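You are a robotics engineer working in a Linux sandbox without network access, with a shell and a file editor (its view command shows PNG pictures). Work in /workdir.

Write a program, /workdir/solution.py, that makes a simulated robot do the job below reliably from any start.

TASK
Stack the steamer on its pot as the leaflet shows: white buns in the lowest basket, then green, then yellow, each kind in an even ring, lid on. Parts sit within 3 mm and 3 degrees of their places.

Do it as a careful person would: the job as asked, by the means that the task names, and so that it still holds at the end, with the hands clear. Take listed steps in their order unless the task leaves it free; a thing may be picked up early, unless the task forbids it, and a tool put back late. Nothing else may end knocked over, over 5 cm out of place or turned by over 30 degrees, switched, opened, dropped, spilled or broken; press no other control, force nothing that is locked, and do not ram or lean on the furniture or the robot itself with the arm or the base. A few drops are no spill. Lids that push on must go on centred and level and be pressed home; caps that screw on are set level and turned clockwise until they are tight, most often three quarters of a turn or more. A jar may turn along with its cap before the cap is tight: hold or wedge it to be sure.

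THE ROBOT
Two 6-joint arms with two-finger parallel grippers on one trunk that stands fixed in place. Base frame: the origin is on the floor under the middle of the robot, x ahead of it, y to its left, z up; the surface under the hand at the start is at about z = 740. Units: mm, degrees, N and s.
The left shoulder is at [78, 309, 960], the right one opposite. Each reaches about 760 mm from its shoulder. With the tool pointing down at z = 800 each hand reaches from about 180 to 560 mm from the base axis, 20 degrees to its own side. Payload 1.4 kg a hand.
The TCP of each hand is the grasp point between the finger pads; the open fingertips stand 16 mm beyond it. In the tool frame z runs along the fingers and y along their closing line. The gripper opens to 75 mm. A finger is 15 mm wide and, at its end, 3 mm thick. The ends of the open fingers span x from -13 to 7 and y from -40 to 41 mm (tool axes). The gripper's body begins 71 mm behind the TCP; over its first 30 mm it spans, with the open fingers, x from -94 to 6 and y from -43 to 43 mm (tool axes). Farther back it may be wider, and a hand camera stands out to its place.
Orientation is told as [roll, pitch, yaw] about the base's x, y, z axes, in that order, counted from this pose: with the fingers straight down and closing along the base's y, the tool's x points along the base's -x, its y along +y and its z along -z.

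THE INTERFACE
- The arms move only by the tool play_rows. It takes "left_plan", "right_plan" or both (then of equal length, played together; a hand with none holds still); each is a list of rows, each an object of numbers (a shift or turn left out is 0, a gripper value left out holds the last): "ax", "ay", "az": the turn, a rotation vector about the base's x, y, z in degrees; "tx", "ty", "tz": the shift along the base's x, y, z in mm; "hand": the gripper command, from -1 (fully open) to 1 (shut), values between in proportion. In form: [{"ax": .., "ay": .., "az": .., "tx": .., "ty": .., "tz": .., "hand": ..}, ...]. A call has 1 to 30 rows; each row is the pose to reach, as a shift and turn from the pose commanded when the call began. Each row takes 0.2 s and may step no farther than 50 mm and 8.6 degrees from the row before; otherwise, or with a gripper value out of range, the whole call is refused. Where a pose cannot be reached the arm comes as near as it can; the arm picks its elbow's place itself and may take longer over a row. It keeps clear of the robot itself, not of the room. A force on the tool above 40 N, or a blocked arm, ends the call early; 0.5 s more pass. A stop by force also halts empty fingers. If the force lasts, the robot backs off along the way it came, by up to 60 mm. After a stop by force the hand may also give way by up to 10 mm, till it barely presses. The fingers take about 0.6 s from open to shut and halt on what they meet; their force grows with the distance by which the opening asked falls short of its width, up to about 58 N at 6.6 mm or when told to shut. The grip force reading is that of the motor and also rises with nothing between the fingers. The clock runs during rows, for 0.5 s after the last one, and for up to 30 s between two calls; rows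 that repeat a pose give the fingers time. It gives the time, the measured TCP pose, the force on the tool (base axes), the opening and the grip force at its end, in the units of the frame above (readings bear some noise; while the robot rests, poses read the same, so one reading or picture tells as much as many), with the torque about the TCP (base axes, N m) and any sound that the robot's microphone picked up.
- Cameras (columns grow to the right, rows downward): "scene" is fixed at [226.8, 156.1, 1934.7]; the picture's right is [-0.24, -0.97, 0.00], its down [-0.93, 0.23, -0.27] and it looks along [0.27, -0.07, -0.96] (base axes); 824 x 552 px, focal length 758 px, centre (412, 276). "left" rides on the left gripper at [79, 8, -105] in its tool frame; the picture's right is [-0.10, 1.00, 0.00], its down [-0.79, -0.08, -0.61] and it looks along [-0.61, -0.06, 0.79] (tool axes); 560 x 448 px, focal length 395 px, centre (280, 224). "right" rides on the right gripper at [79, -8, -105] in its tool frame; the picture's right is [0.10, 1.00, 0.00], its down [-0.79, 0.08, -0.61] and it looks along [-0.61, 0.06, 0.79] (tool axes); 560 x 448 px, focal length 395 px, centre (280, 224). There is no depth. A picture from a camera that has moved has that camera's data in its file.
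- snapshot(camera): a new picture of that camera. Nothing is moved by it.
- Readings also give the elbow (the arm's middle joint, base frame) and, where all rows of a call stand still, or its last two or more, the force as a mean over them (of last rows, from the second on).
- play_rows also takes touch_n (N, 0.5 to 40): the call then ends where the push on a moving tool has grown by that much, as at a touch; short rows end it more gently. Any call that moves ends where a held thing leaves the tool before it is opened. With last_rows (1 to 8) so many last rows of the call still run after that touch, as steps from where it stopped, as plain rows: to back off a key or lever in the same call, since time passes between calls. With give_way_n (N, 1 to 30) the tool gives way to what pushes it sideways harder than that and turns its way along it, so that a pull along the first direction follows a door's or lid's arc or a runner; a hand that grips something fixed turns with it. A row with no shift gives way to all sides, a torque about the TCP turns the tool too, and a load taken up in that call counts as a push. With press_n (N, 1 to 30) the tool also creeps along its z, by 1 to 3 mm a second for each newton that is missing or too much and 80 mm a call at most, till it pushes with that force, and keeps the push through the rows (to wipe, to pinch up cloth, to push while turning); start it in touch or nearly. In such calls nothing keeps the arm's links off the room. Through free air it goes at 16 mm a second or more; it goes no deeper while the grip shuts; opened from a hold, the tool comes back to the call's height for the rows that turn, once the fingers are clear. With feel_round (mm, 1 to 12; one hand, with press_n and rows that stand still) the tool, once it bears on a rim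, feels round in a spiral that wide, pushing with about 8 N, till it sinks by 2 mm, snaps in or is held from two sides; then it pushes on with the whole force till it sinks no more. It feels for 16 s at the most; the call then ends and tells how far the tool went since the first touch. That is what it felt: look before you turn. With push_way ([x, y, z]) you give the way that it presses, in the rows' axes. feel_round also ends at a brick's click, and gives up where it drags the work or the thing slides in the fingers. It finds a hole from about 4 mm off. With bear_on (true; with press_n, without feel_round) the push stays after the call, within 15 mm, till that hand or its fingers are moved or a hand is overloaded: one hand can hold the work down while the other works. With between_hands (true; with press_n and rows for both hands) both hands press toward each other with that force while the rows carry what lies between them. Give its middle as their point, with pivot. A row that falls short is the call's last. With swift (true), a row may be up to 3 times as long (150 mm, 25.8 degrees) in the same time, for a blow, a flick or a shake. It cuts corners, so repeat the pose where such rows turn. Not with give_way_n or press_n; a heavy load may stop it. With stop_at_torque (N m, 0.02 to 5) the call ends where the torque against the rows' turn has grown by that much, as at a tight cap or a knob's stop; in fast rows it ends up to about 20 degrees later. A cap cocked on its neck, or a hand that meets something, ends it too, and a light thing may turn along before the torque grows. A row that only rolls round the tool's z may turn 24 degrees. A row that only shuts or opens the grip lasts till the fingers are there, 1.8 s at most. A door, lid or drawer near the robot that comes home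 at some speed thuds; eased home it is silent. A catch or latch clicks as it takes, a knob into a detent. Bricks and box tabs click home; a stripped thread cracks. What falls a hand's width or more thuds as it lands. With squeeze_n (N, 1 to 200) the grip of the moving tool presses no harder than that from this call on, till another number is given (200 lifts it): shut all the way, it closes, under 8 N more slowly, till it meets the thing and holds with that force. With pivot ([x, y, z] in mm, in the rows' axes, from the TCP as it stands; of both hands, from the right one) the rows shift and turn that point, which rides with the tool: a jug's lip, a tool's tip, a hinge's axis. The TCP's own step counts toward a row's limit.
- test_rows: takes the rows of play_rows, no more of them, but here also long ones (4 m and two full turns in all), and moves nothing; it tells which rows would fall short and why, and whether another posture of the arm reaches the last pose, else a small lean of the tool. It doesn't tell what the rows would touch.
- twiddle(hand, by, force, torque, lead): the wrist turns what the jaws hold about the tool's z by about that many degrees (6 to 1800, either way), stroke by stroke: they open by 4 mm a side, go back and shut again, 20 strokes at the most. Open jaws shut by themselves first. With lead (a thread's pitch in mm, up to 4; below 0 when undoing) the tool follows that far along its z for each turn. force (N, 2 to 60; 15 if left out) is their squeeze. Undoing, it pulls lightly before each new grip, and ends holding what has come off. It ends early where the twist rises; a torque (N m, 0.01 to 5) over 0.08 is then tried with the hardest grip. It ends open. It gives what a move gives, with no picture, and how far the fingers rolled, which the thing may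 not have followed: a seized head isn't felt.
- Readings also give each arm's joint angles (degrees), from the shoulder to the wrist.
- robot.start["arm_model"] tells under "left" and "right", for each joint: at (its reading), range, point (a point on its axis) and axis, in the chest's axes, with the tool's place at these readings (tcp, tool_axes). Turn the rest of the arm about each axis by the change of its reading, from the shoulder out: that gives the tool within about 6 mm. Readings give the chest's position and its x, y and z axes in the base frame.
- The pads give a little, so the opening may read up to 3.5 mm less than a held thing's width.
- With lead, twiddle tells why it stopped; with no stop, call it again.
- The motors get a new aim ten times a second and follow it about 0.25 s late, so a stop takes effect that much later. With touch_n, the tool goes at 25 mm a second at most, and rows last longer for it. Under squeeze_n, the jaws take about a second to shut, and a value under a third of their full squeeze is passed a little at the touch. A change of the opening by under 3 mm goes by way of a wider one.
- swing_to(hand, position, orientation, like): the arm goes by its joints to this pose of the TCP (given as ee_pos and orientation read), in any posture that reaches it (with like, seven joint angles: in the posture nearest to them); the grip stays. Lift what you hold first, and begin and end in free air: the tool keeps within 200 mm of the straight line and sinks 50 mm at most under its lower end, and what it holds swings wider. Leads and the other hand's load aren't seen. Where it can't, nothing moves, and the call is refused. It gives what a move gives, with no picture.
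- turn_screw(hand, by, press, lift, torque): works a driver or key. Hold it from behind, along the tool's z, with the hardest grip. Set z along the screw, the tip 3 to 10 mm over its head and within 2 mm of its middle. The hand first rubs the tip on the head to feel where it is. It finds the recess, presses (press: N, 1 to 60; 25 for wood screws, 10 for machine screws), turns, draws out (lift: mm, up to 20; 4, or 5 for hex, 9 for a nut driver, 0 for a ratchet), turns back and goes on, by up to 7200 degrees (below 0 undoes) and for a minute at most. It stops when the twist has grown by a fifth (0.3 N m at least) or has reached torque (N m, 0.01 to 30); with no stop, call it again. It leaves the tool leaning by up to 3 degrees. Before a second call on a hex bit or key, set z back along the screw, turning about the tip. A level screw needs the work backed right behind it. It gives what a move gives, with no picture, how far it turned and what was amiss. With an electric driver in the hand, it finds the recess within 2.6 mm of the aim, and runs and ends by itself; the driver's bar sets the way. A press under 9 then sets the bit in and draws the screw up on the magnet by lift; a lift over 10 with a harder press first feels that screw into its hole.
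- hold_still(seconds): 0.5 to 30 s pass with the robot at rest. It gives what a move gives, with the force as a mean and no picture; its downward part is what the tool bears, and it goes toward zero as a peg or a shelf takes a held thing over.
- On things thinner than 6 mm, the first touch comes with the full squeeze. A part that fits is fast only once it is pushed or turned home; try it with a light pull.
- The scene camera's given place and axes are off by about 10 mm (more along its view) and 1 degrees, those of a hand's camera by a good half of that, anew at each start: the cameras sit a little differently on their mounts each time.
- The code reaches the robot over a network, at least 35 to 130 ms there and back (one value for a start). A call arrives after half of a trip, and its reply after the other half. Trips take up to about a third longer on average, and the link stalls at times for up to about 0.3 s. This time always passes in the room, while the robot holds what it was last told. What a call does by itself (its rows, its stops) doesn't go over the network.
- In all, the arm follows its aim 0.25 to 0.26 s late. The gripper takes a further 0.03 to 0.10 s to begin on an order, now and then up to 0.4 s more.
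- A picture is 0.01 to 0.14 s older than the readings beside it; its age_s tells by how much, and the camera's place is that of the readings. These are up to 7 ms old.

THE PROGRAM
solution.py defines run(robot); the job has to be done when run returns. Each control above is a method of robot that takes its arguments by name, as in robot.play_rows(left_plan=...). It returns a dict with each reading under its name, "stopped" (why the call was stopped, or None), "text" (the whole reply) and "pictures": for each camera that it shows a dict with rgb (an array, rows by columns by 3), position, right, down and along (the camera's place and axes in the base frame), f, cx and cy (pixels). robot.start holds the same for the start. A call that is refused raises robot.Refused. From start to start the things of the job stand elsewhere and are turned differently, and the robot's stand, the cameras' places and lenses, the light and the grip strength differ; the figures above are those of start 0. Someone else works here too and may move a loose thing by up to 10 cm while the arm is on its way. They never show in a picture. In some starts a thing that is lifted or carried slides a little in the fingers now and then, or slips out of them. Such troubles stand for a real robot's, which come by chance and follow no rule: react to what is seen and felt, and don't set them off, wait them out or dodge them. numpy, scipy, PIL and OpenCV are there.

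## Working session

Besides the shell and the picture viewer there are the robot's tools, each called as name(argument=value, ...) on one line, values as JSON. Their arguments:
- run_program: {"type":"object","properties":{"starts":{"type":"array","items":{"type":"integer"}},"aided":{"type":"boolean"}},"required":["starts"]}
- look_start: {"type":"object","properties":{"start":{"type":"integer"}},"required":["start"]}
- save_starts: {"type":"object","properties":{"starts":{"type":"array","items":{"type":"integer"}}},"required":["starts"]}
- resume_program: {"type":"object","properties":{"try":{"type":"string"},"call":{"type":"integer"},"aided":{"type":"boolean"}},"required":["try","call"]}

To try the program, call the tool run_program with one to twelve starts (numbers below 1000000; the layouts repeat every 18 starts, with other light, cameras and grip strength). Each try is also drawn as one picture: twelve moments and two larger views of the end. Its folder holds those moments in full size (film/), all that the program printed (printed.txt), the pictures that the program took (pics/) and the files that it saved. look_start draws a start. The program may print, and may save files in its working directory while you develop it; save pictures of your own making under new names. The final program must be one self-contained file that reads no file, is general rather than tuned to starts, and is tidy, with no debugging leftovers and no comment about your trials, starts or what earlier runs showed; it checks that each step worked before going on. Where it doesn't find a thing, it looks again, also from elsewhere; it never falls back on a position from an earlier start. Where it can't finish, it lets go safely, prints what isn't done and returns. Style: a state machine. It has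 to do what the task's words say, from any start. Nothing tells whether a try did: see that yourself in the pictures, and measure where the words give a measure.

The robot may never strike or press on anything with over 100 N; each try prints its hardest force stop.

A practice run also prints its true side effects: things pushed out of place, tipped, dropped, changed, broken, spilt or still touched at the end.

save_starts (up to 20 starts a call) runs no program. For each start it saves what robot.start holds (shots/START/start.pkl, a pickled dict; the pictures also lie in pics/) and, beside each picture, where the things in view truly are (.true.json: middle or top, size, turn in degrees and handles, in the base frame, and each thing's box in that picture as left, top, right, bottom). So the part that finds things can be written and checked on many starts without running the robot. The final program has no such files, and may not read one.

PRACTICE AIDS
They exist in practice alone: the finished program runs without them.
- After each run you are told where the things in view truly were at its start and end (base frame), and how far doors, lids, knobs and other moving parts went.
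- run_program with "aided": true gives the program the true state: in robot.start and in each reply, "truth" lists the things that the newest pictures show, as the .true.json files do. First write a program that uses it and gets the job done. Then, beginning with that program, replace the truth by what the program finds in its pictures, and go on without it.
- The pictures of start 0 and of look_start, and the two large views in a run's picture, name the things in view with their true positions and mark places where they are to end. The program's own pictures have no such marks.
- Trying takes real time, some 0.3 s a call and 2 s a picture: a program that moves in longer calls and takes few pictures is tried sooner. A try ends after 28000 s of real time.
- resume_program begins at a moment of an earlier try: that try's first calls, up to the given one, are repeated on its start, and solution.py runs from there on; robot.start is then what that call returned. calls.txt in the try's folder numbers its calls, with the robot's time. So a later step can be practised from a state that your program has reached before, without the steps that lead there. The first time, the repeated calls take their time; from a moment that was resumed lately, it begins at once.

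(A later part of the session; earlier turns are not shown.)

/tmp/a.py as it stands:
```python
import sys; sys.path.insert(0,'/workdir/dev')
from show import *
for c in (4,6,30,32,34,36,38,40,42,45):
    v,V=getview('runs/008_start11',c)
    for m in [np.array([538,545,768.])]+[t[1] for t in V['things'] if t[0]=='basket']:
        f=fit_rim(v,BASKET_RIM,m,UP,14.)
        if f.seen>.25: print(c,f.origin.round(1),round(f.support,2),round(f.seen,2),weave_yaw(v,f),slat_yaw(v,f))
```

```bash
cd /workdir; ls dev/src; wc -l dev/src/*; cat dev/src/h_job.py
```

```text
a_head.py
b_vision.py
c_parts.py
d_arm.py
e_hand.py
f_world.py
g_plan.py
h_job.py
z_dev.py
   105 dev/src/a_head.py
   427 dev/src/b_vision.py
   229 dev/src/c_parts.py
   168 dev/src/d_arm.py
   275 dev/src/e_hand.py
   423 dev/src/f_world.py
   247 dev/src/g_plan.py
   619 dev/src/h_job.py
    52 dev/src/z_dev.py
  2545 total


# ---------------------------------------------------------------- the job

SURVEY = ((-22, 210, 1000, -3), (-22, 370, 990, 22), (24, 300, 1000, 10), (24, 380, 990, 27), PARKING)
REACH, STRETCHED_ELBOW = 760.0, 26.0
# What a place is held to at first, and by how much that grows each time the part is set anew.
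BUN_TOLERANCE, CENTRE_TOLERANCE, YAW_TOLERANCE, WIDEST_TOLERANCE = (2.0, 0.1), (1.5, 0.3), (1.4, 0.3), 2.5
MOST_SETBACKS, MOST_DEAD_ENDS, MOST_TAKES = 25, 4, 90


def widened(tolerance, retries):
    first, step = tolerance
    return np.minimum(first + step * np.array(retries), WIDEST_TOLERANCE)


class Goal:
    """Where a part is to go: a place that follows the stack, or a fixed one on the table."""

    def __init__(self, kind, offset, base=None, yaw=None):
        self.kind, self.offset, self.base, self.turned = kind, np.array(offset, float), base, yaw

    @property
    def middle(self):
        return self.offset if self.base is None else self.base.middle + about(2, self.base.yaw) @ self.offset

    @property
    def yaw(self):
        return None if self.turned is None else self.base.yaw + self.turned


class Job:
    """The state machine. Each state is a method that returns the next one."""

    def __init__(self, robot):
        self.world, self.refusal = World(), robot.Refused
        self.hands = {name: Hand(robot, name, self.world.belief) for name in HANDS}
        for name, other in (HANDS, HANDS[::-1]):
            self.hands[name].make_room_for(self.hands[other])
        self.hand = self.hands["left"]
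        self.thing = self.goal = self.grip = self.yaw = self.last_view = self.lost_at = self.last_trouble = None
        self.setbacks = self.dead_ends = self.takes = self.seat_retries = 0
        self.sought, self.replaced, self.least_clearance = [], [], 0.0
        self.inspected, self.stack_sighted, self.stack_lost = False, False, False
        # Makes up for a part's last miss, as (x, y, heading) in the frame of the stack's top part.
        self.aim_off = np.zeros(3)

    def run(self):
        state = self.survey
        while state:
            dbg('STATE', state.__name__)  #DBG
            try:
                state = state()
            except (Trouble, self.refusal, ValueError, cv2.error) as trouble:
                dbg('TROUBLE', trouble, '' if isinstance(trouble, Trouble) else __import__('traceback').format_exc())  #DBG
                self.setbacks, self.last_trouble = self.setbacks + 1, trouble
                state = self.recover if self.setbacks <= MOST_SETBACKS + 3 else self.give_up

    # -- moving and looking

    def use(self, name):
        """Makes a hand the working one, with the other out of its way."""
        if self.hand.name != name:
            self.park()
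            self.hand = self.hands[name]

    def park(self):
        self.travel(self.hand.parking)

    def try_travel(self, options):
        """Moves to the first of some readings to which there is a clear way; returns whether there is one."""
        for angles in options:
            path = route(self.world, self.hand, angles)
            if path is not None:
                if not self.hand.follow(path):
                    self.hand.back_off(path)
                    raise Trouble("the arm was stopped on its way")
                return True
        return False

    def travel(self, *options):
        if not self.try_travel(options):
            raise Trouble("no clear way for the arm")

    def travel_to(self, position, axes):
        self.travel(self.hand.model.solve(position, axes)[0])

    def view(self):
        """A picture of the working hand, in which what it holds is measured and masked."""
        view = self.last_view = self.hand.view()
        dbg_view(self, view)  #DBG
        if self.hand.hold:
            if not self.hand.holds():
                raise Trouble("the part slipped out")
            self.hand.see_hold(view)
        return view

    def look(self, wide=False, inside=False, lost=()):
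        """Takes a picture with the working hand; returns the things that it shows."""
        hand, world, view = self.hand, self.world, self.view()
        seen = world.see(hand, view, wide, lost)
        if inside and 0 < world.layers <= len(LAYERS) and world.top in seen:
            seen += world.see_inside(hand, view, LAYERS[world.layers - 1][0], lost)
        dbg_seen(self, view, seen)  #DBG
        return seen

    def look_at(self, point, *stance, **options):
        self.travel(*viewpoints(self.world, self.hand, point, *stance))
        return self.look(**options)

    def look_at_stack(self, part, distance, slant, **options):
        """Looks at a part of the stack so that the pot's near handle shows beside it."""
        way = heading(wrap(self.world.top.yaw, 180))
        handle = part.middle * [1, 1, 0] - 95 * way + (TABLE_Z + POT_HEIGHT - POT_HANDLE_DROP) * UP
        return self.look_at((2 * part.middle + handle) / 3, distance, slant, way, handle, **options)

    def lower(self, position, axes, stages, **tolerances):
        """Comes down in stages, correcting the way at each, and settles; returns how far off the tool is."""
        for height in stages:
            if not self.hand.slide(position + height * UP, axes) or self.hand.lag() > 16:
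                return self.hand.pose[0] - position
        return self.hand.settle(position, axes, **tolerances)

    def between_fingers(self, bun):
        """Where a bun stands that the open fingers have come down round."""
        view = self.view()
        fit = track_bun(view, bun.kind, bun.middle, bun.axis)
        shift = (fit.origin - bun.middle) * [1, 1, 0]
        dbg('  between', (fit.origin - bun.middle).round(1), round(fit.support, 2), round(fit.seen, 2), has_colour(view, bun.kind, fit, True))  #DBG
        if fit.support < 0.6 or fit.seen < 0.35 or not has_colour(view, bun.kind, fit, True):
            return bun.middle
        return bun.middle + shift * 8 / max(np.linalg.norm(shift), 8)

    def placing(self, shift, tilt=np.eye(3)):
        """The tool's pose at which the held part is at its goal, but for a shift and a tilt about its base."""
        hold, goal = self.hand.hold, self.goal
        yaw = self.yaw if goal.yaw is None else self.yaw + wrap(goal.yaw - self.yaw, 180) + self.aim_off[2]
        shift = shift + (height_of_middle(hold.kind, hold.tip) - MIDDLES[hold.kind]) * UP
        if goal.base:
            shift = shift + about(2, goal.base.yaw) @ np.r_[self.aim_off[:2], 0]
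        axes = tilt @ about(2, yaw) @ hold.axes.T
        if hold.kind in ("white", "green"):
            # A round bun creeps a little toward the fingertips as it is let go.
            shift = shift + 0.55 * unit(axes[:, 0] * [1, 1, 0])
        return goal.middle + shift + MIDDLES[hold.kind] * (tilt @ UP - UP) - axes @ hold.middle, axes

    # -- what is to be done next

    def slots(self, share=0.5):
        """The places of the top basket's buns, that share of the way from its own frame to the pot's."""
        top = self.world.top
        kind, count, radius = LAYERS[self.world.layers - 1]
        x, y, turned = share * self.world.pot_in_top
        far = turned - 180 * round(top.yaw / 180)
        return [Goal(kind, radius * heading(far + 360 * k / count) + [x, y, BUN_MIDDLE - BASKET_DEPTH], top)
                for k in range(count)]

    def next_goal(self):
        """The first place that is not filled yet and the things that may fill it."""
        world = self.world
        if world.layers and world.top in world.uncovered():
            slots = self.slots()
            buns = world.of_kind(slots[0].kind)
            ends = np.array([[slot.middle for slot in self.slots(share)] for share in (0, 1)])
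            misses = np.reshape([np.minimum(bun.apart(ends).max(0), bun.apart(ends.mean(0)) + 0.9) for bun in buns],
                                (-1, len(slots)))
            retries = [sum(np.linalg.norm(slot.offset - offset) < 9 for offset in self.replaced) for slot in slots]
            filling = misses < widened(BUN_TOLERANCE, retries)
            filling[[bun.doubted or bun.tipped for bun in buns]] = False
            astray = [bun for bun, fills in zip(buns, filling) if not fills.any()]
            inside = [bun for bun in astray if world.in_stack(bun.middle)]
            empty = [slot for slot, filled in zip(slots, filling.T) if not filled.any()]
            if inside and empty:
                return min(empty, key=lambda slot: inside[0].apart(slot.middle)), inside[:1]
            if empty:
                shoulder = self.hands["left"].kinematics.base
                return min(empty, key=lambda slot: np.linalg.norm(slot.middle - shoulder)), astray
        kind = "basket" if world.layers < len(LAYERS) else "lid"
        offset = np.r_[np.clip(world.pot_in_top[:2], -0.8, 0.8), MIDDLES[kind] - FOOT]
        goal = Goal(kind, offset, world.top, 0.75 * world.pot_in_top[2])
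        return goal, [thing for thing in world.of_kind(kind) if world.in_stack(thing.middle)] or world.of_kind(kind)

    def free_places(self, kind, near, without=None):
        """Places on the table or a tray with room for a part, the best for the left hand first."""
        world, radius = self.world, 17 if kind in OUTLINES else BASKET_RIM[1]
        spots = world.CELLS[::4, ::4].reshape(-1, 3)
        reach = np.linalg.norm((spots - self.hands["left"].kinematics.base)[:, :2], axis=1)
        room = np.min([other.apart(spots) - (17 if other.kind in OUTLINES else 110 if other is world.top else 72)
                       for other in world.things if other is not without], axis=0) - radius
        cost = abs(reach - 430) / 50 + np.linalg.norm(spots - near, axis=1) / 300 - np.minimum(room, 65) / 20
        cost += np.maximum(PLATE_FRONT + 100 + radius - spots[:, 0], 0) / 20
        places, free = [], (room > 12) & (world.by_leaflet(spots + [radius + 20, 0, 0]) == 0)
        for spot in spots[free][np.argsort(cost[free])][:500]:
            if len(places) < 14 and all(np.hypot(*(spot - other)[:2]) > 30 for other in places):
                if world.bare(spot, radius):
                    places.append(np.r_[spot[:2], world.surface(spot)[0] + MIDDLES[kind]])
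        return places

    def nearest_hands(self, thing):
        return sorted(self.hands.values(), key=lambda hand: thing.apart(hand.kinematics.base))

    def direct(self, thing, goal, least):
        """The left hand, a grip with which it can bring a thing to its goal, and that goal."""
        grip = Grips(self.world, self.hands["left"], thing, thing.middle, thing.axis, least).best(goal.middle, goal.yaw)
        return grip and ("left", grip, goal)

    def relay(self, thing, goal, least):
        """A hand, a grip and a free place from where the left hand can take the thing on."""
        takers = [Grips(self.world, hand, thing, thing.middle, thing.axis, least) for hand in self.nearest_hands(thing)]
        for place, grips in product(self.free_places(thing.kind, thing.middle, thing), takers):
            grip = grips.best(place)
            if grip and Grips(self.world, self.hands["left"], thing, place, UP, least).best(goal.middle, goal.yaw):
                return grips.hand.name, grip, Goal(thing.kind, place)
        return None

    def righting(self, thing, least):
        """A hand, a grip and a free place to set a bun down at, turned as far toward upright as the hand can."""
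        places = self.free_places(thing.kind, thing.middle, thing)[:3]
        for amount in [*np.arange(min(np.degrees(np.arccos(thing.axis[2])), 96), 29, -8), 0]:
            line = turn(amount * unit(np.cross(UP, thing.axis) + 1e-9)) @ UP
            takers = [Grips(self.world, hand, thing, thing.middle, line, least) for hand in self.nearest_hands(thing)]
            for place, grips in product(places, takers):
                grip = grips.best(place)
                if grip:
                    return grips.hand.name, grip, Goal(thing.kind, place)
        return None

    # -- states

    def survey(self):
        """Looks over the table with both hands."""
        world, views = self.world, []
        for name in reversed(HANDS):
            self.hand = self.hands[name]
            self.park()
        for name, side in zip(HANDS, (-1, 1)):
            self.use(name)
            for swing, *rest in SURVEY if name == "left" else SURVEY[::-1]:
                self.travel(self.hand.posture(side * swing, *rest))
                view = self.hand.view(calibrating=True)
                dbg_view(self, view)  #DBG
                world.see(self.hand, view, wide=True)
                views.append((self.hand, self.hand.angles, view))
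        for hand, angles, view in views:
            view.position, view.axes = hand.camera(angles)
        world.map_surfaces([view for _, _, view in views])
        for thing in world.things:
            thing.doubted = thing.kind in OUTLINES and thing.sightings < 2
            if thing.kind != "pot":
                thing.stands_at(*world.surface(thing.middle))
        dbg_world(self)  #DBG
        return self.choose

    def measure_pot(self):
        """Takes the pot's place and the line of its handles from near by."""
        self.use("left")
        pot = self.world.of_kind("pot")[0]
        pot.plain_headings = 0
        for slant, enough in ((28, 2), (36, 2), (20, 2), (44, 1)):
            self.look_at(pot.middle - 45 * heading(wrap(pot.yaw, 180)), 240, slant, wide=slant == 20)
            if pot.plain_headings >= enough:
                self.world.top = pot
                dbg_hook(self)  #DBG
                return self.choose
        self.world.forget(pot)
        raise Trouble("the pot and its handles do not show")

    def choose(self):
        """Picks the next part, the hand and the grip."""
        world, left = self.world, self.hands["left"]
        if self.setbacks > MOST_SETBACKS or self.dead_ends > MOST_DEAD_ENDS or self.takes > MOST_TAKES:
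            return self.give_up
        if self.stack_lost:
            return self.find_stack
        if self.lost_at is not None or set(world.missing()) - set(self.sought):
            return self.search
        if world.top is None and world.of_kind("pot"):
            return self.measure_pot
        if world.top and world.top.kind == "lid":
            return self.finish
        goal, things = self.next_goal() if world.top else (None, [])
        things.sort(key=lambda thing: thing.apart(left.kinematics.base) * (-1 if thing.kind in OUTLINES else 1))
        for self.thing in things:
            if self.thing.doubted and not world.in_stack(self.thing.middle):
                return self.examine
        sound = [thing for thing in things if not (thing.doubted or thing.tipped)]
< truncated lines 306-357 >
...thing in self.look_at(expected, *stance, **options) for stance in ((280, 25), (330, 42))):
            world.forget(thing)
            self.lost_at = expected
            raise Trouble("the part was not where it had been seen")
        if thing.apart(expected) > 6 or thing.doubted:
            thing.failed_grips.clear()
            return self.choose
        self.inspected = True
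        return self.approach

    def take(self):
        """Lowers the fingers round the part, grips it and lifts it."""
        hand, world, thing, (offset, axes, upright) = self.hand, self.world, self.thing, self.grip
        kind, middle, tolerances = thing.kind, thing.middle, dict(across=1.0, up=1.5, tries=8)
        error = self.lower(middle + offset, axes, ((hand.pose[0] - middle - offset)[2] / 2, 8), **tolerances)
        dbg_pose(self, 'before grip', error.round(1))  #DBG
        stretched = kind in OUTLINES and hand.angles[2] < STRETCHED_ELBOW
        leeway = 7.0 if stretched else 3.2
        if kind in OUTLINES and (self.inspected or axes[2, 2] > -0.7) and abs(error).max() < leeway:
            thing.middle = self.between_fingers(thing)
            if thing.apart(middle) > 1.5:
                error = hand.settle(thing.middle + offset, axes, **tolerances)
                dbg_pose(self, 'before grip again', error.round(1))  #DBG
        if abs(error).max() > leeway:
            raise Trouble("the hand does not get to the part")
        if stretched:
            # While its fingers move, a stretched arm trembles free of its friction and drifts toward its command.
            hand.slide(thing.middle + offset - 1.5 * UP, axes, outright=True)
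            dbg_pose(self, 'outright', hand.angles[2].round(1))  #DBG
        # A hard squeeze would pop a bun out from between the very tips.
        at_tips = kind in OUTLINES and ((WAISTS[kind] - BUN_MIDDLE) * UP - offset) @ axes[:, 2] > 12
        hand.grip(0, squeeze_n=SQUEEZE[kind] * (0.6 if at_tips else 1))
        hand.take_hold(thing, upright)
        dbg_pose(self, 'gripped')  #DBG
        world.forget(thing)
        position, axes = hand.pose
        hand.slide(position + rise_at(world, kind, middle) * UP, axes)
        self.stack_sighted = False
        if not hand.holds():
            raise Trouble("the part is not in the hand")
        if kind in RIMS:
            self.view()
        return self.sight_stack if kind in RIMS and self.goal.base else self.carry

    def examine(self):
        """Looks at a doubted bun from two sides, to tell whether it is there and how it lies."""
        world, thing, views = self.world, self.thing, []
        self.use("left" if thing.apart(self.hands["left"].kinematics.base) < 560 else self.nearest_hands(thing)[0].name)
        self.hand.grip(75)
        outward = bearing(thing.middle - self.hand.kinematics.base)
        for side, distance, slant in ((-60, 210, 45), (60, 210, 45), (0, 210, 45), (0, 300, 20)):
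            if (len(views) < 2 and self.try_travel(viewpoints(world, self.hand, thing.middle, distance, slant,
                                                              heading(outward + side)))
                    and thing in self.look(lost=[thing.kind])):
                views.append(self.last_view)
        if not views:
            world.forget(thing)
            raise Trouble("a bun was not where it had been seen")
        z, spread = world.surface(thing.middle)
        thing.axis, thing.doubted = bun_axis(views, thing.kind, thing.middle, z), False
        world.belief.loosen(thing.indices[:3], 4.0)
        thing.stands_at(z, spread)
        return self.choose

    def over_goal(self):
        """Settles how the held part is to be turned; returns the tool's pose above its place."""
        self.yaw = plan_set_down(self.world, self.hand, self.goal.middle, self.goal.yaw)
        if self.yaw is None:
            raise Trouble("the part cannot be set down as it is held")
        return self.placing(rise_at(self.world, self.goal.kind, self.goal.middle) * UP)

    def sight_stack(self):
        """Looks past the held part at the top of the stack, from near its place or else from farther off."""
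        for up in (0, 100):
            if (self.try_travel(peeps(self.world, self.hand, self.last_view, *self.over_goal(), up))
                    and self.world.top in self.look(wide=up > 0, inside=up > 0)):
                self.stack_sighted = True
                return self.carry
        self.stack_lost = True
        raise Trouble("the stack is not in its place")

    def find_stack(self):
        """Looks for the top of the stack with an empty hand."""
        top = self.world.top
        self.use("left")
        self.hand.grip(75)
        for distance, slant in ((260, 15), (340, 25), (400, 35)):
            if top in self.look_at(top.middle, distance, slant, wide=True, inside=True):
                self.stack_lost = False
                return self.choose
        raise Trouble("the stack does not show")

    def carry(self):
        """Brings the held part over its place and looks at both."""
        goal = self.goal
        self.travel_to(*self.over_goal())
        seen = self.look()
        if goal.base and not (goal.base in seen or self.stack_sighted):
            return self.sight_stack
        return self.seat if goal.base and goal.kind in RIMS else self.set_down

    def set_down(self):
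        """Lowers the held part till it nearly stands."""
        hold, goal = self.hand.hold, self.goal
        rise = rise_at(self.world, goal.kind, goal.middle)
        error = self.lower(*self.placing(1.0 * UP), (rise / 2, 8), point=hold.middle, across=0.6, up=0.9, tries=10)
        dbg_pose(self, 'set down', error.round(1))  #DBG
        if error[2] < (12 if hold.held_up else 4):
            return self.release
        if goal.base:
            self.stack_lost = True
        else:
            hold.held_up = True
            self.world.blocked.append(goal.middle)
        self.hand.slide(*self.placing(rise * UP))
        raise Trouble("the part does not get down to its place")

    def seat(self):
        """Dips one side of a part's foot into the rim below, moves it home and levels it."""
        hand, hold = self.hand, self.hand.hold
        # Moves across the arm's reach keep their height best.
        away = unit((self.goal.middle - self.placing(0)[0]) * [1, 1, 0] if hold.kind == "basket"
                    else np.cross(self.goal.middle - hand.kinematics.base, UP))

        def dipped(tilt, forward, gap):
            lift = BASKET_RIM[1] * np.sin(np.radians(tilt)) + gap
            return self.placing(forward * away + lift * UP, turn(tilt * np.cross(UP, away)))

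        for beyond in (0.0, 1.5, 3.0):
            position, foot = self.placing(0)[0], hold.middle - MIDDLES[hold.kind] * hold.axes[:, 2]
            hand.settle(*dipped(6, -3.5, FOOT + 2), point=foot, across=0.7, up=1.5, tries=4)
            dbg_pose(self, 'above seat')  #DBG
            # The joints' friction carries the foot on as the levelling begins.
            for stage in ((6, -3.5, 0), (6, beyond - 0.8, 0), (3, beyond - 1.5, 0)):
                hand.slide(*dipped(*stage))
            for _ in range(3):
                hand.slide(*dipped(0, beyond, -1.5))
                high = hand.pose[0][2] - position[2]
                if high < 1.5 or hand.lag() > 7:
                    break
            dbg_pose(self, 'pressed', (hand.pose[0] - position).round(1))  #DBG
            if high < 2.5:
                hand.settle(*self.placing(2 * UP), point=foot, across=0.45, up=1.2, tries=5)
                dbg_pose(self, 'seated')  #DBG
                return self.release
            hand.slide(*dipped(0, 0, FOOT + 10))
            self.view()
        raise Trouble("the part does not sink into the rim")

    def release(self):
        """Opens the fingers a little and draws them up."""
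        hand, world, goal, hold = self.hand, self.world, self.goal, self.hand.hold
        position, axes = hand.pose
        opening = OPEN_TO_LEAVE[goal.kind]
        if goal.kind in OUTLINES and goal.base:
            # The fingers must push neither the basket nor a neighbour.
            room = world.clearance(*hand.body(hand.angles, opening), berth=None)
            opening = np.interp(room, (1.4, 3.4), (GRIPPED[goal.kind] + 4.3, opening))
            dbg('  room', room.round(1), opening.round(1))  #DBG
        hand.grip(opening)
        dbg_pose(self, 'released')  #DBG
        hand.hold = None
        self.thing = world.add(goal.kind, position + axes @ hold.middle)
        self.thing.suppose(position + axes @ hold.middle, bearing(axes @ hold.axes[:, 0]))
        self.thing.doubted = hold.doubted
        if goal.kind in OUTLINES or not goal.base:
            self.thing.stands_at(*world.surface(goal.middle))
        hand.slide(position + 12 * UP, axes, 6)
        hand.slide(position + rise_at(world, goal.kind, goal.middle) * UP, axes)
        if goal.base is None:
            return self.choose
        return self.check_buns if goal.kind in OUTLINES else self.check_seat

    def check_buns(self):
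        """Looks how the top basket now sits over the pot, and into it till every bun in it has shown."""
        world, top = self.world, self.world.top
        self.hand.grip(75)
        buns = {bun for bun in world.of_kind(self.goal.kind) if world.in_stack(bun.middle)}
        for bun in buns:
            world.belief.loosen(bun.indices[:2], 1.0)
        seen = self.look_at_stack(top, 245, 15, inside=True)
        if top in seen:
            world.pot_in_top = world.see_pot(self.last_view, top)[0]
        for distance, slant in ((280, 6), (260, 26)):
            if buns - set(seen):
                seen += self.look_at(top.middle - 30 * UP, distance, slant, wide=slant < 10, inside=True)
        dbg('CHECK', self.goal.kind, [(t.middle - min((s.middle for s in self.slots()), key=t.apart)).round(1).tolist() for t in seen if t.kind == self.goal.kind and world.in_stack(t.middle)])  #DBG
        if buns - set(seen):
            world.forget(*buns - set(seen))
            raise Trouble("a bun does not show in the basket")
        return self.choose

    def check_seat(self):
        """Looks whether the part just put on the stack lies level, and centred on the pot and in line with it."""
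        world, thing, goal = self.world, self.thing, self.goal
        self.hand.grip(75)
        pot = None
        for distance, slant in ((245, 15), (280, 12), (320, 14)):
            if thing in self.look_at_stack(thing, distance, slant, wide=distance > 300):
                pot, shown = world.see_pot(self.last_view, thing)
                if shown and thing.plain_headings:
                    break
        dbg('CHECK', goal.kind, thing.plain_headings, (thing.middle - goal.middle).round(1), 'pot', pot is not None and pot.round(1), pot is not None and shown, thing.axis.round(3))  #DBG
        if (pot is None or not thing.plain_headings or thing.axis[2] < 1
                or abs(thing.middle[2] - goal.middle[2]) > 2.5 or thing.apart(goal.middle) > 5):
            raise Trouble("the part does not sit in the rim")
        if (abs(pot[2]) > widened(YAW_TOLERANCE, self.seat_retries)
                or np.hypot(*pot[:2]) > widened(CENTRE_TOLERANCE, self.seat_retries)):
            self.aim_off = np.clip(self.aim_off + 0.6 * pot @ about(2, world.top.yaw - thing.yaw), -1.5, 1.5)
            self.seat_retries += 1
            raise Trouble("the part does not sit true on the stack")
        self.replaced, self.seat_retries = [], 0
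        world.pile_on(thing, pot)
        return self.choose

    def search(self):
        """Looks for missing parts: in the stack, and then over the table, from where one was lost."""
        world = self.world
        spots = world.CELLS[::10, ::10].reshape(-1, 3)
        away = np.stack([np.linalg.norm((spots - self.hands[name].kinematics.base)[:, :2], axis=1) for name in HANDS])
        left_over = (away.min(0) < REACH) & (spots[:, 0] > 170) & (abs(spots[:, 1]) < ROOM_SIDE)
        if world.layers:
            self.use("left")
            self.hand.grip(75)
            lost = [self.goal.kind, *world.missing()]
            self.look_at(world.top.middle - 30 * UP, 260, 15, wide=True, inside=True, lost=lost)
        near = self.hand.pose[0] if self.lost_at is None else self.lost_at
        while world.missing() and left_over.any():
            other_hand = away[HANDS.index(self.hand.name)] > 600
            index = np.argmin(np.linalg.norm(spots - near, axis=1) + 150 * other_hand + 9999 * ~left_over)
            self.use(HANDS[np.argmin(away[:, index])] if other_hand[index] else self.hand.name)
            self.hand.grip(75)
            if self.try_travel(viewpoints(world, self.hand, spots[index], 340, 15)):
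                self.look(wide=any(kind in RIMS for kind in world.missing()), lost=world.missing())
                left_over &= ~world.shows(self.last_view, spots)
            left_over &= np.linalg.norm(spots - spots[index], axis=1) > 60
        self.sought, self.lost_at = world.missing(), None
        return self.choose

    def recover(self):
        """Lifts the hand clear after a setback and has it put aside what it still holds."""
        hand, world = self.hand, self.world
        position, axes = hand.pose
        hand.slide(position + 15 * UP, axes)
        dbg_after(self)  #DBG
        if hand.hold and not hand.holds():
            hand.hold, self.lost_at = None, position
        if not hand.hold:
            return self.choose
        for place in self.free_places(hand.hold.kind, position):
            if plan_set_down(world, hand, place, None) is not None:
                self.goal = Goal(hand.hold.kind, place)
                return self.carry
        return self.give_up

    def give_up(self):
        """Lets go of what is held on whatever lies under it, and tells what is left to do."""
        hand, world = self.hand, self.world
        with suppress(Trouble, self.refusal):
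            position, axes = hand.pose
            if hand.hold:
                lowest = (position + hand.hold.points() @ axes.T)[:, 2].min()
                hand.slide(position + (TABLE_Z - lowest) * UP, axes, 5, touch_n=8)
                hand.grip(OPEN_TO_TAKE[hand.hold.kind])
                hand.hold = None
                hand.slide(hand.pose[0] + 50 * UP, axes)
            self.park()
        steps = [step for kind, _, _ in LAYERS for step in (f"the basket for the {kind} buns", f"the {kind} buns")]
        done = 2 * world.layers - (0 < world.layers <= len(LAYERS) and self.next_goal()[0].kind in OUTLINES)
        to_do = ", ".join([*steps, "the lid"][done:]) or "parking the hand"
        print(f"Not done: {to_do}. Last trouble: {self.last_trouble}.")
        return None

    def finish(self):
        self.park()
        print("The steamer is stacked and filled.")
        return None


def run(robot):
    robot = dbg_robot(robot)  #DBG
    Job(robot).run()
```

```bash
cd /workdir; cat > dev/strip.py <<'EOF'
"""a strip of the hand pictures round given calls: run:call ..."""
import sys,glob,os,cv2,numpy as np
rows=[]
for a in sys.argv[2:]:
    run,n=a.split(':'); n=int(n)
    P=sorted(glob.glob('/workdir/runs/%s/pics/*_[lr]*.png'%run),key=lambda p:int(os.path.basename(p).split('_')[0]))
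    N=[int(os.path.basename(p).split('_')[0]) for p in P]; i=N.index(n); ims=[]
    for k in range(i-1,i+4):
        im=cv2.resize(cv2.imread(P[min(k,len(P)-1)]),(370,296),interpolation=cv2.INTER_AREA)
        cv2.putText(im,'%s #%d'%(run[-3:],N[min(k,len(P)-1)]),(4,16),0,.55,(0,0,255),2); ims.append(im)
    rows.append(np.hstack(ims))
cv2.imwrite(sys.argv[1],np.vstack(rows))
EOF
python3 dev/strip.py /tmp/sA.png 028_start252:870 028_start253:168 028_start254:80 028_start257:328 028_start257:596; python3 dev/strip.py /tmp/sB.png 028_start259:247 028_start260:237 028_start260:249 028_start263:167
```

```text
(no output)
```

View /tmp/sA.png

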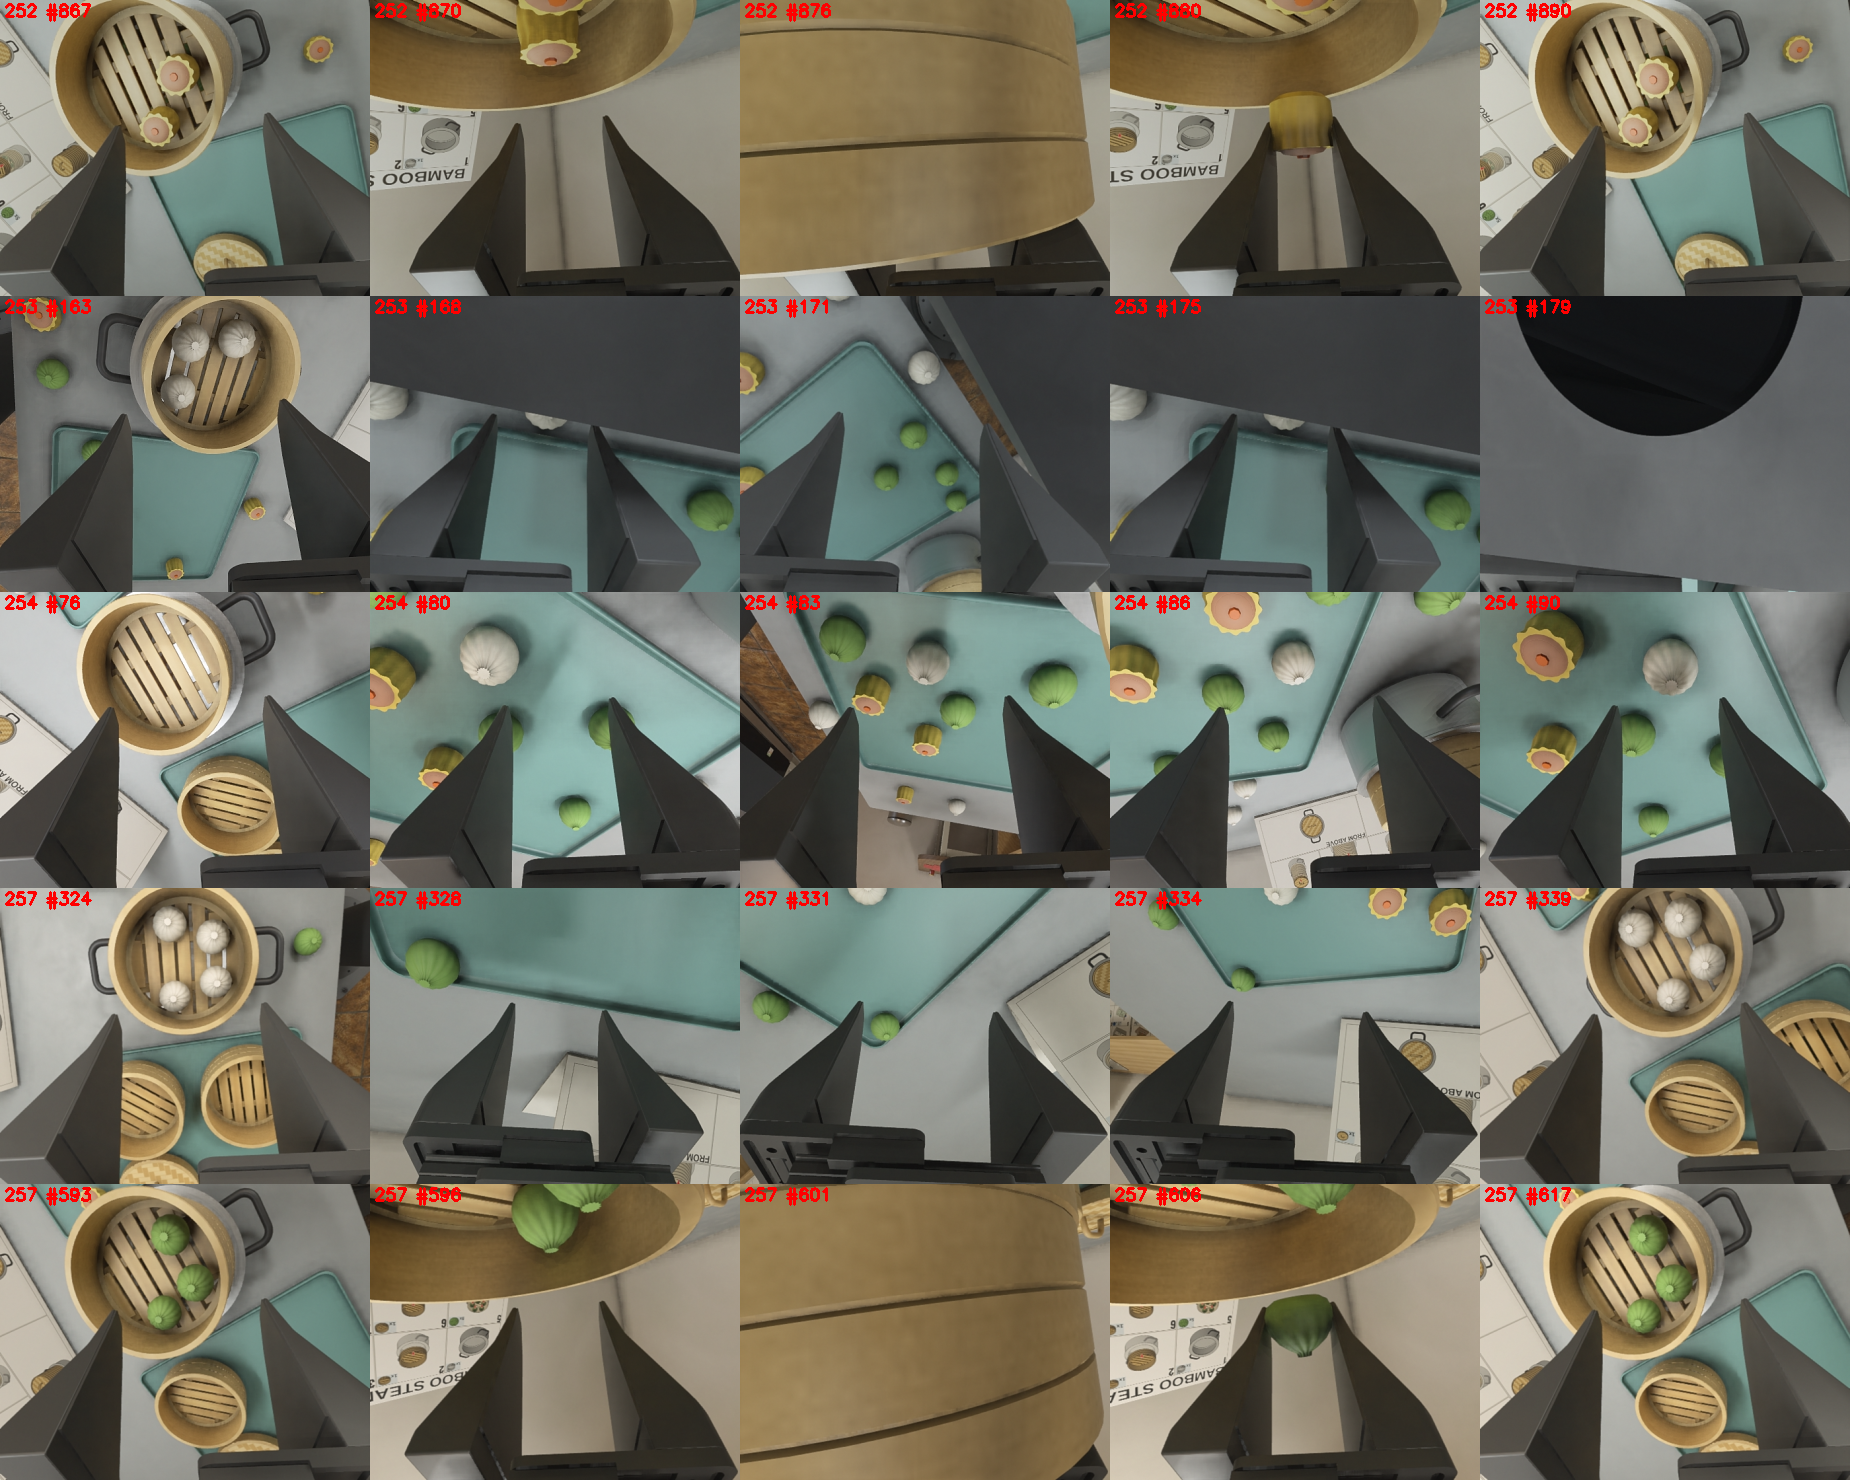

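View /tmp/sB.png

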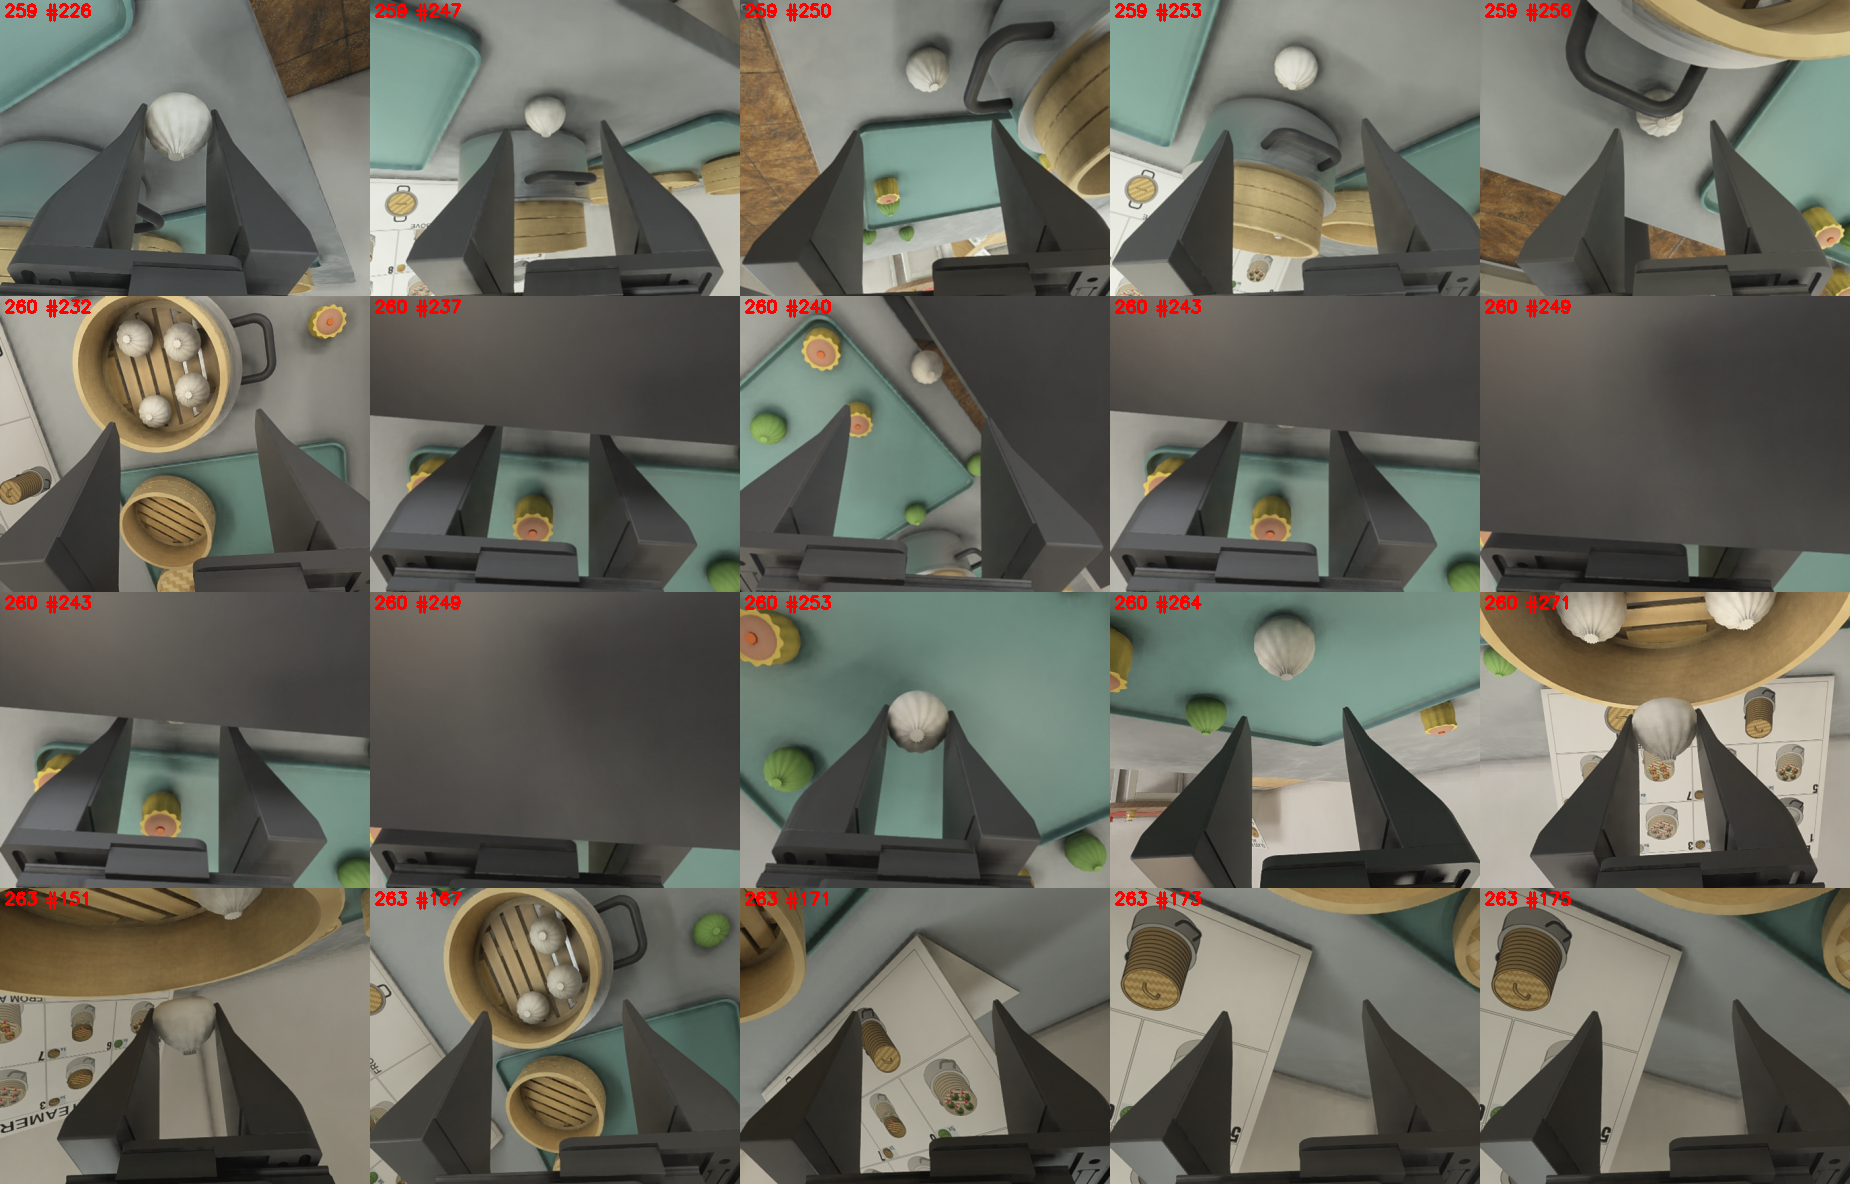

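```bash
cd /workdir; cmp solution.py dev/solution_028.py && echo same; ls runs | sed 's/.*start//' | sort -n | uniq | tail -30 | tr '\n' ' '
```

```text
same
193 194 195 196 200 214 218 220 221 223 224 228 229 231 232 233 242 250 252 253 254 255 256 257 258 259 260 261 262 263 
```

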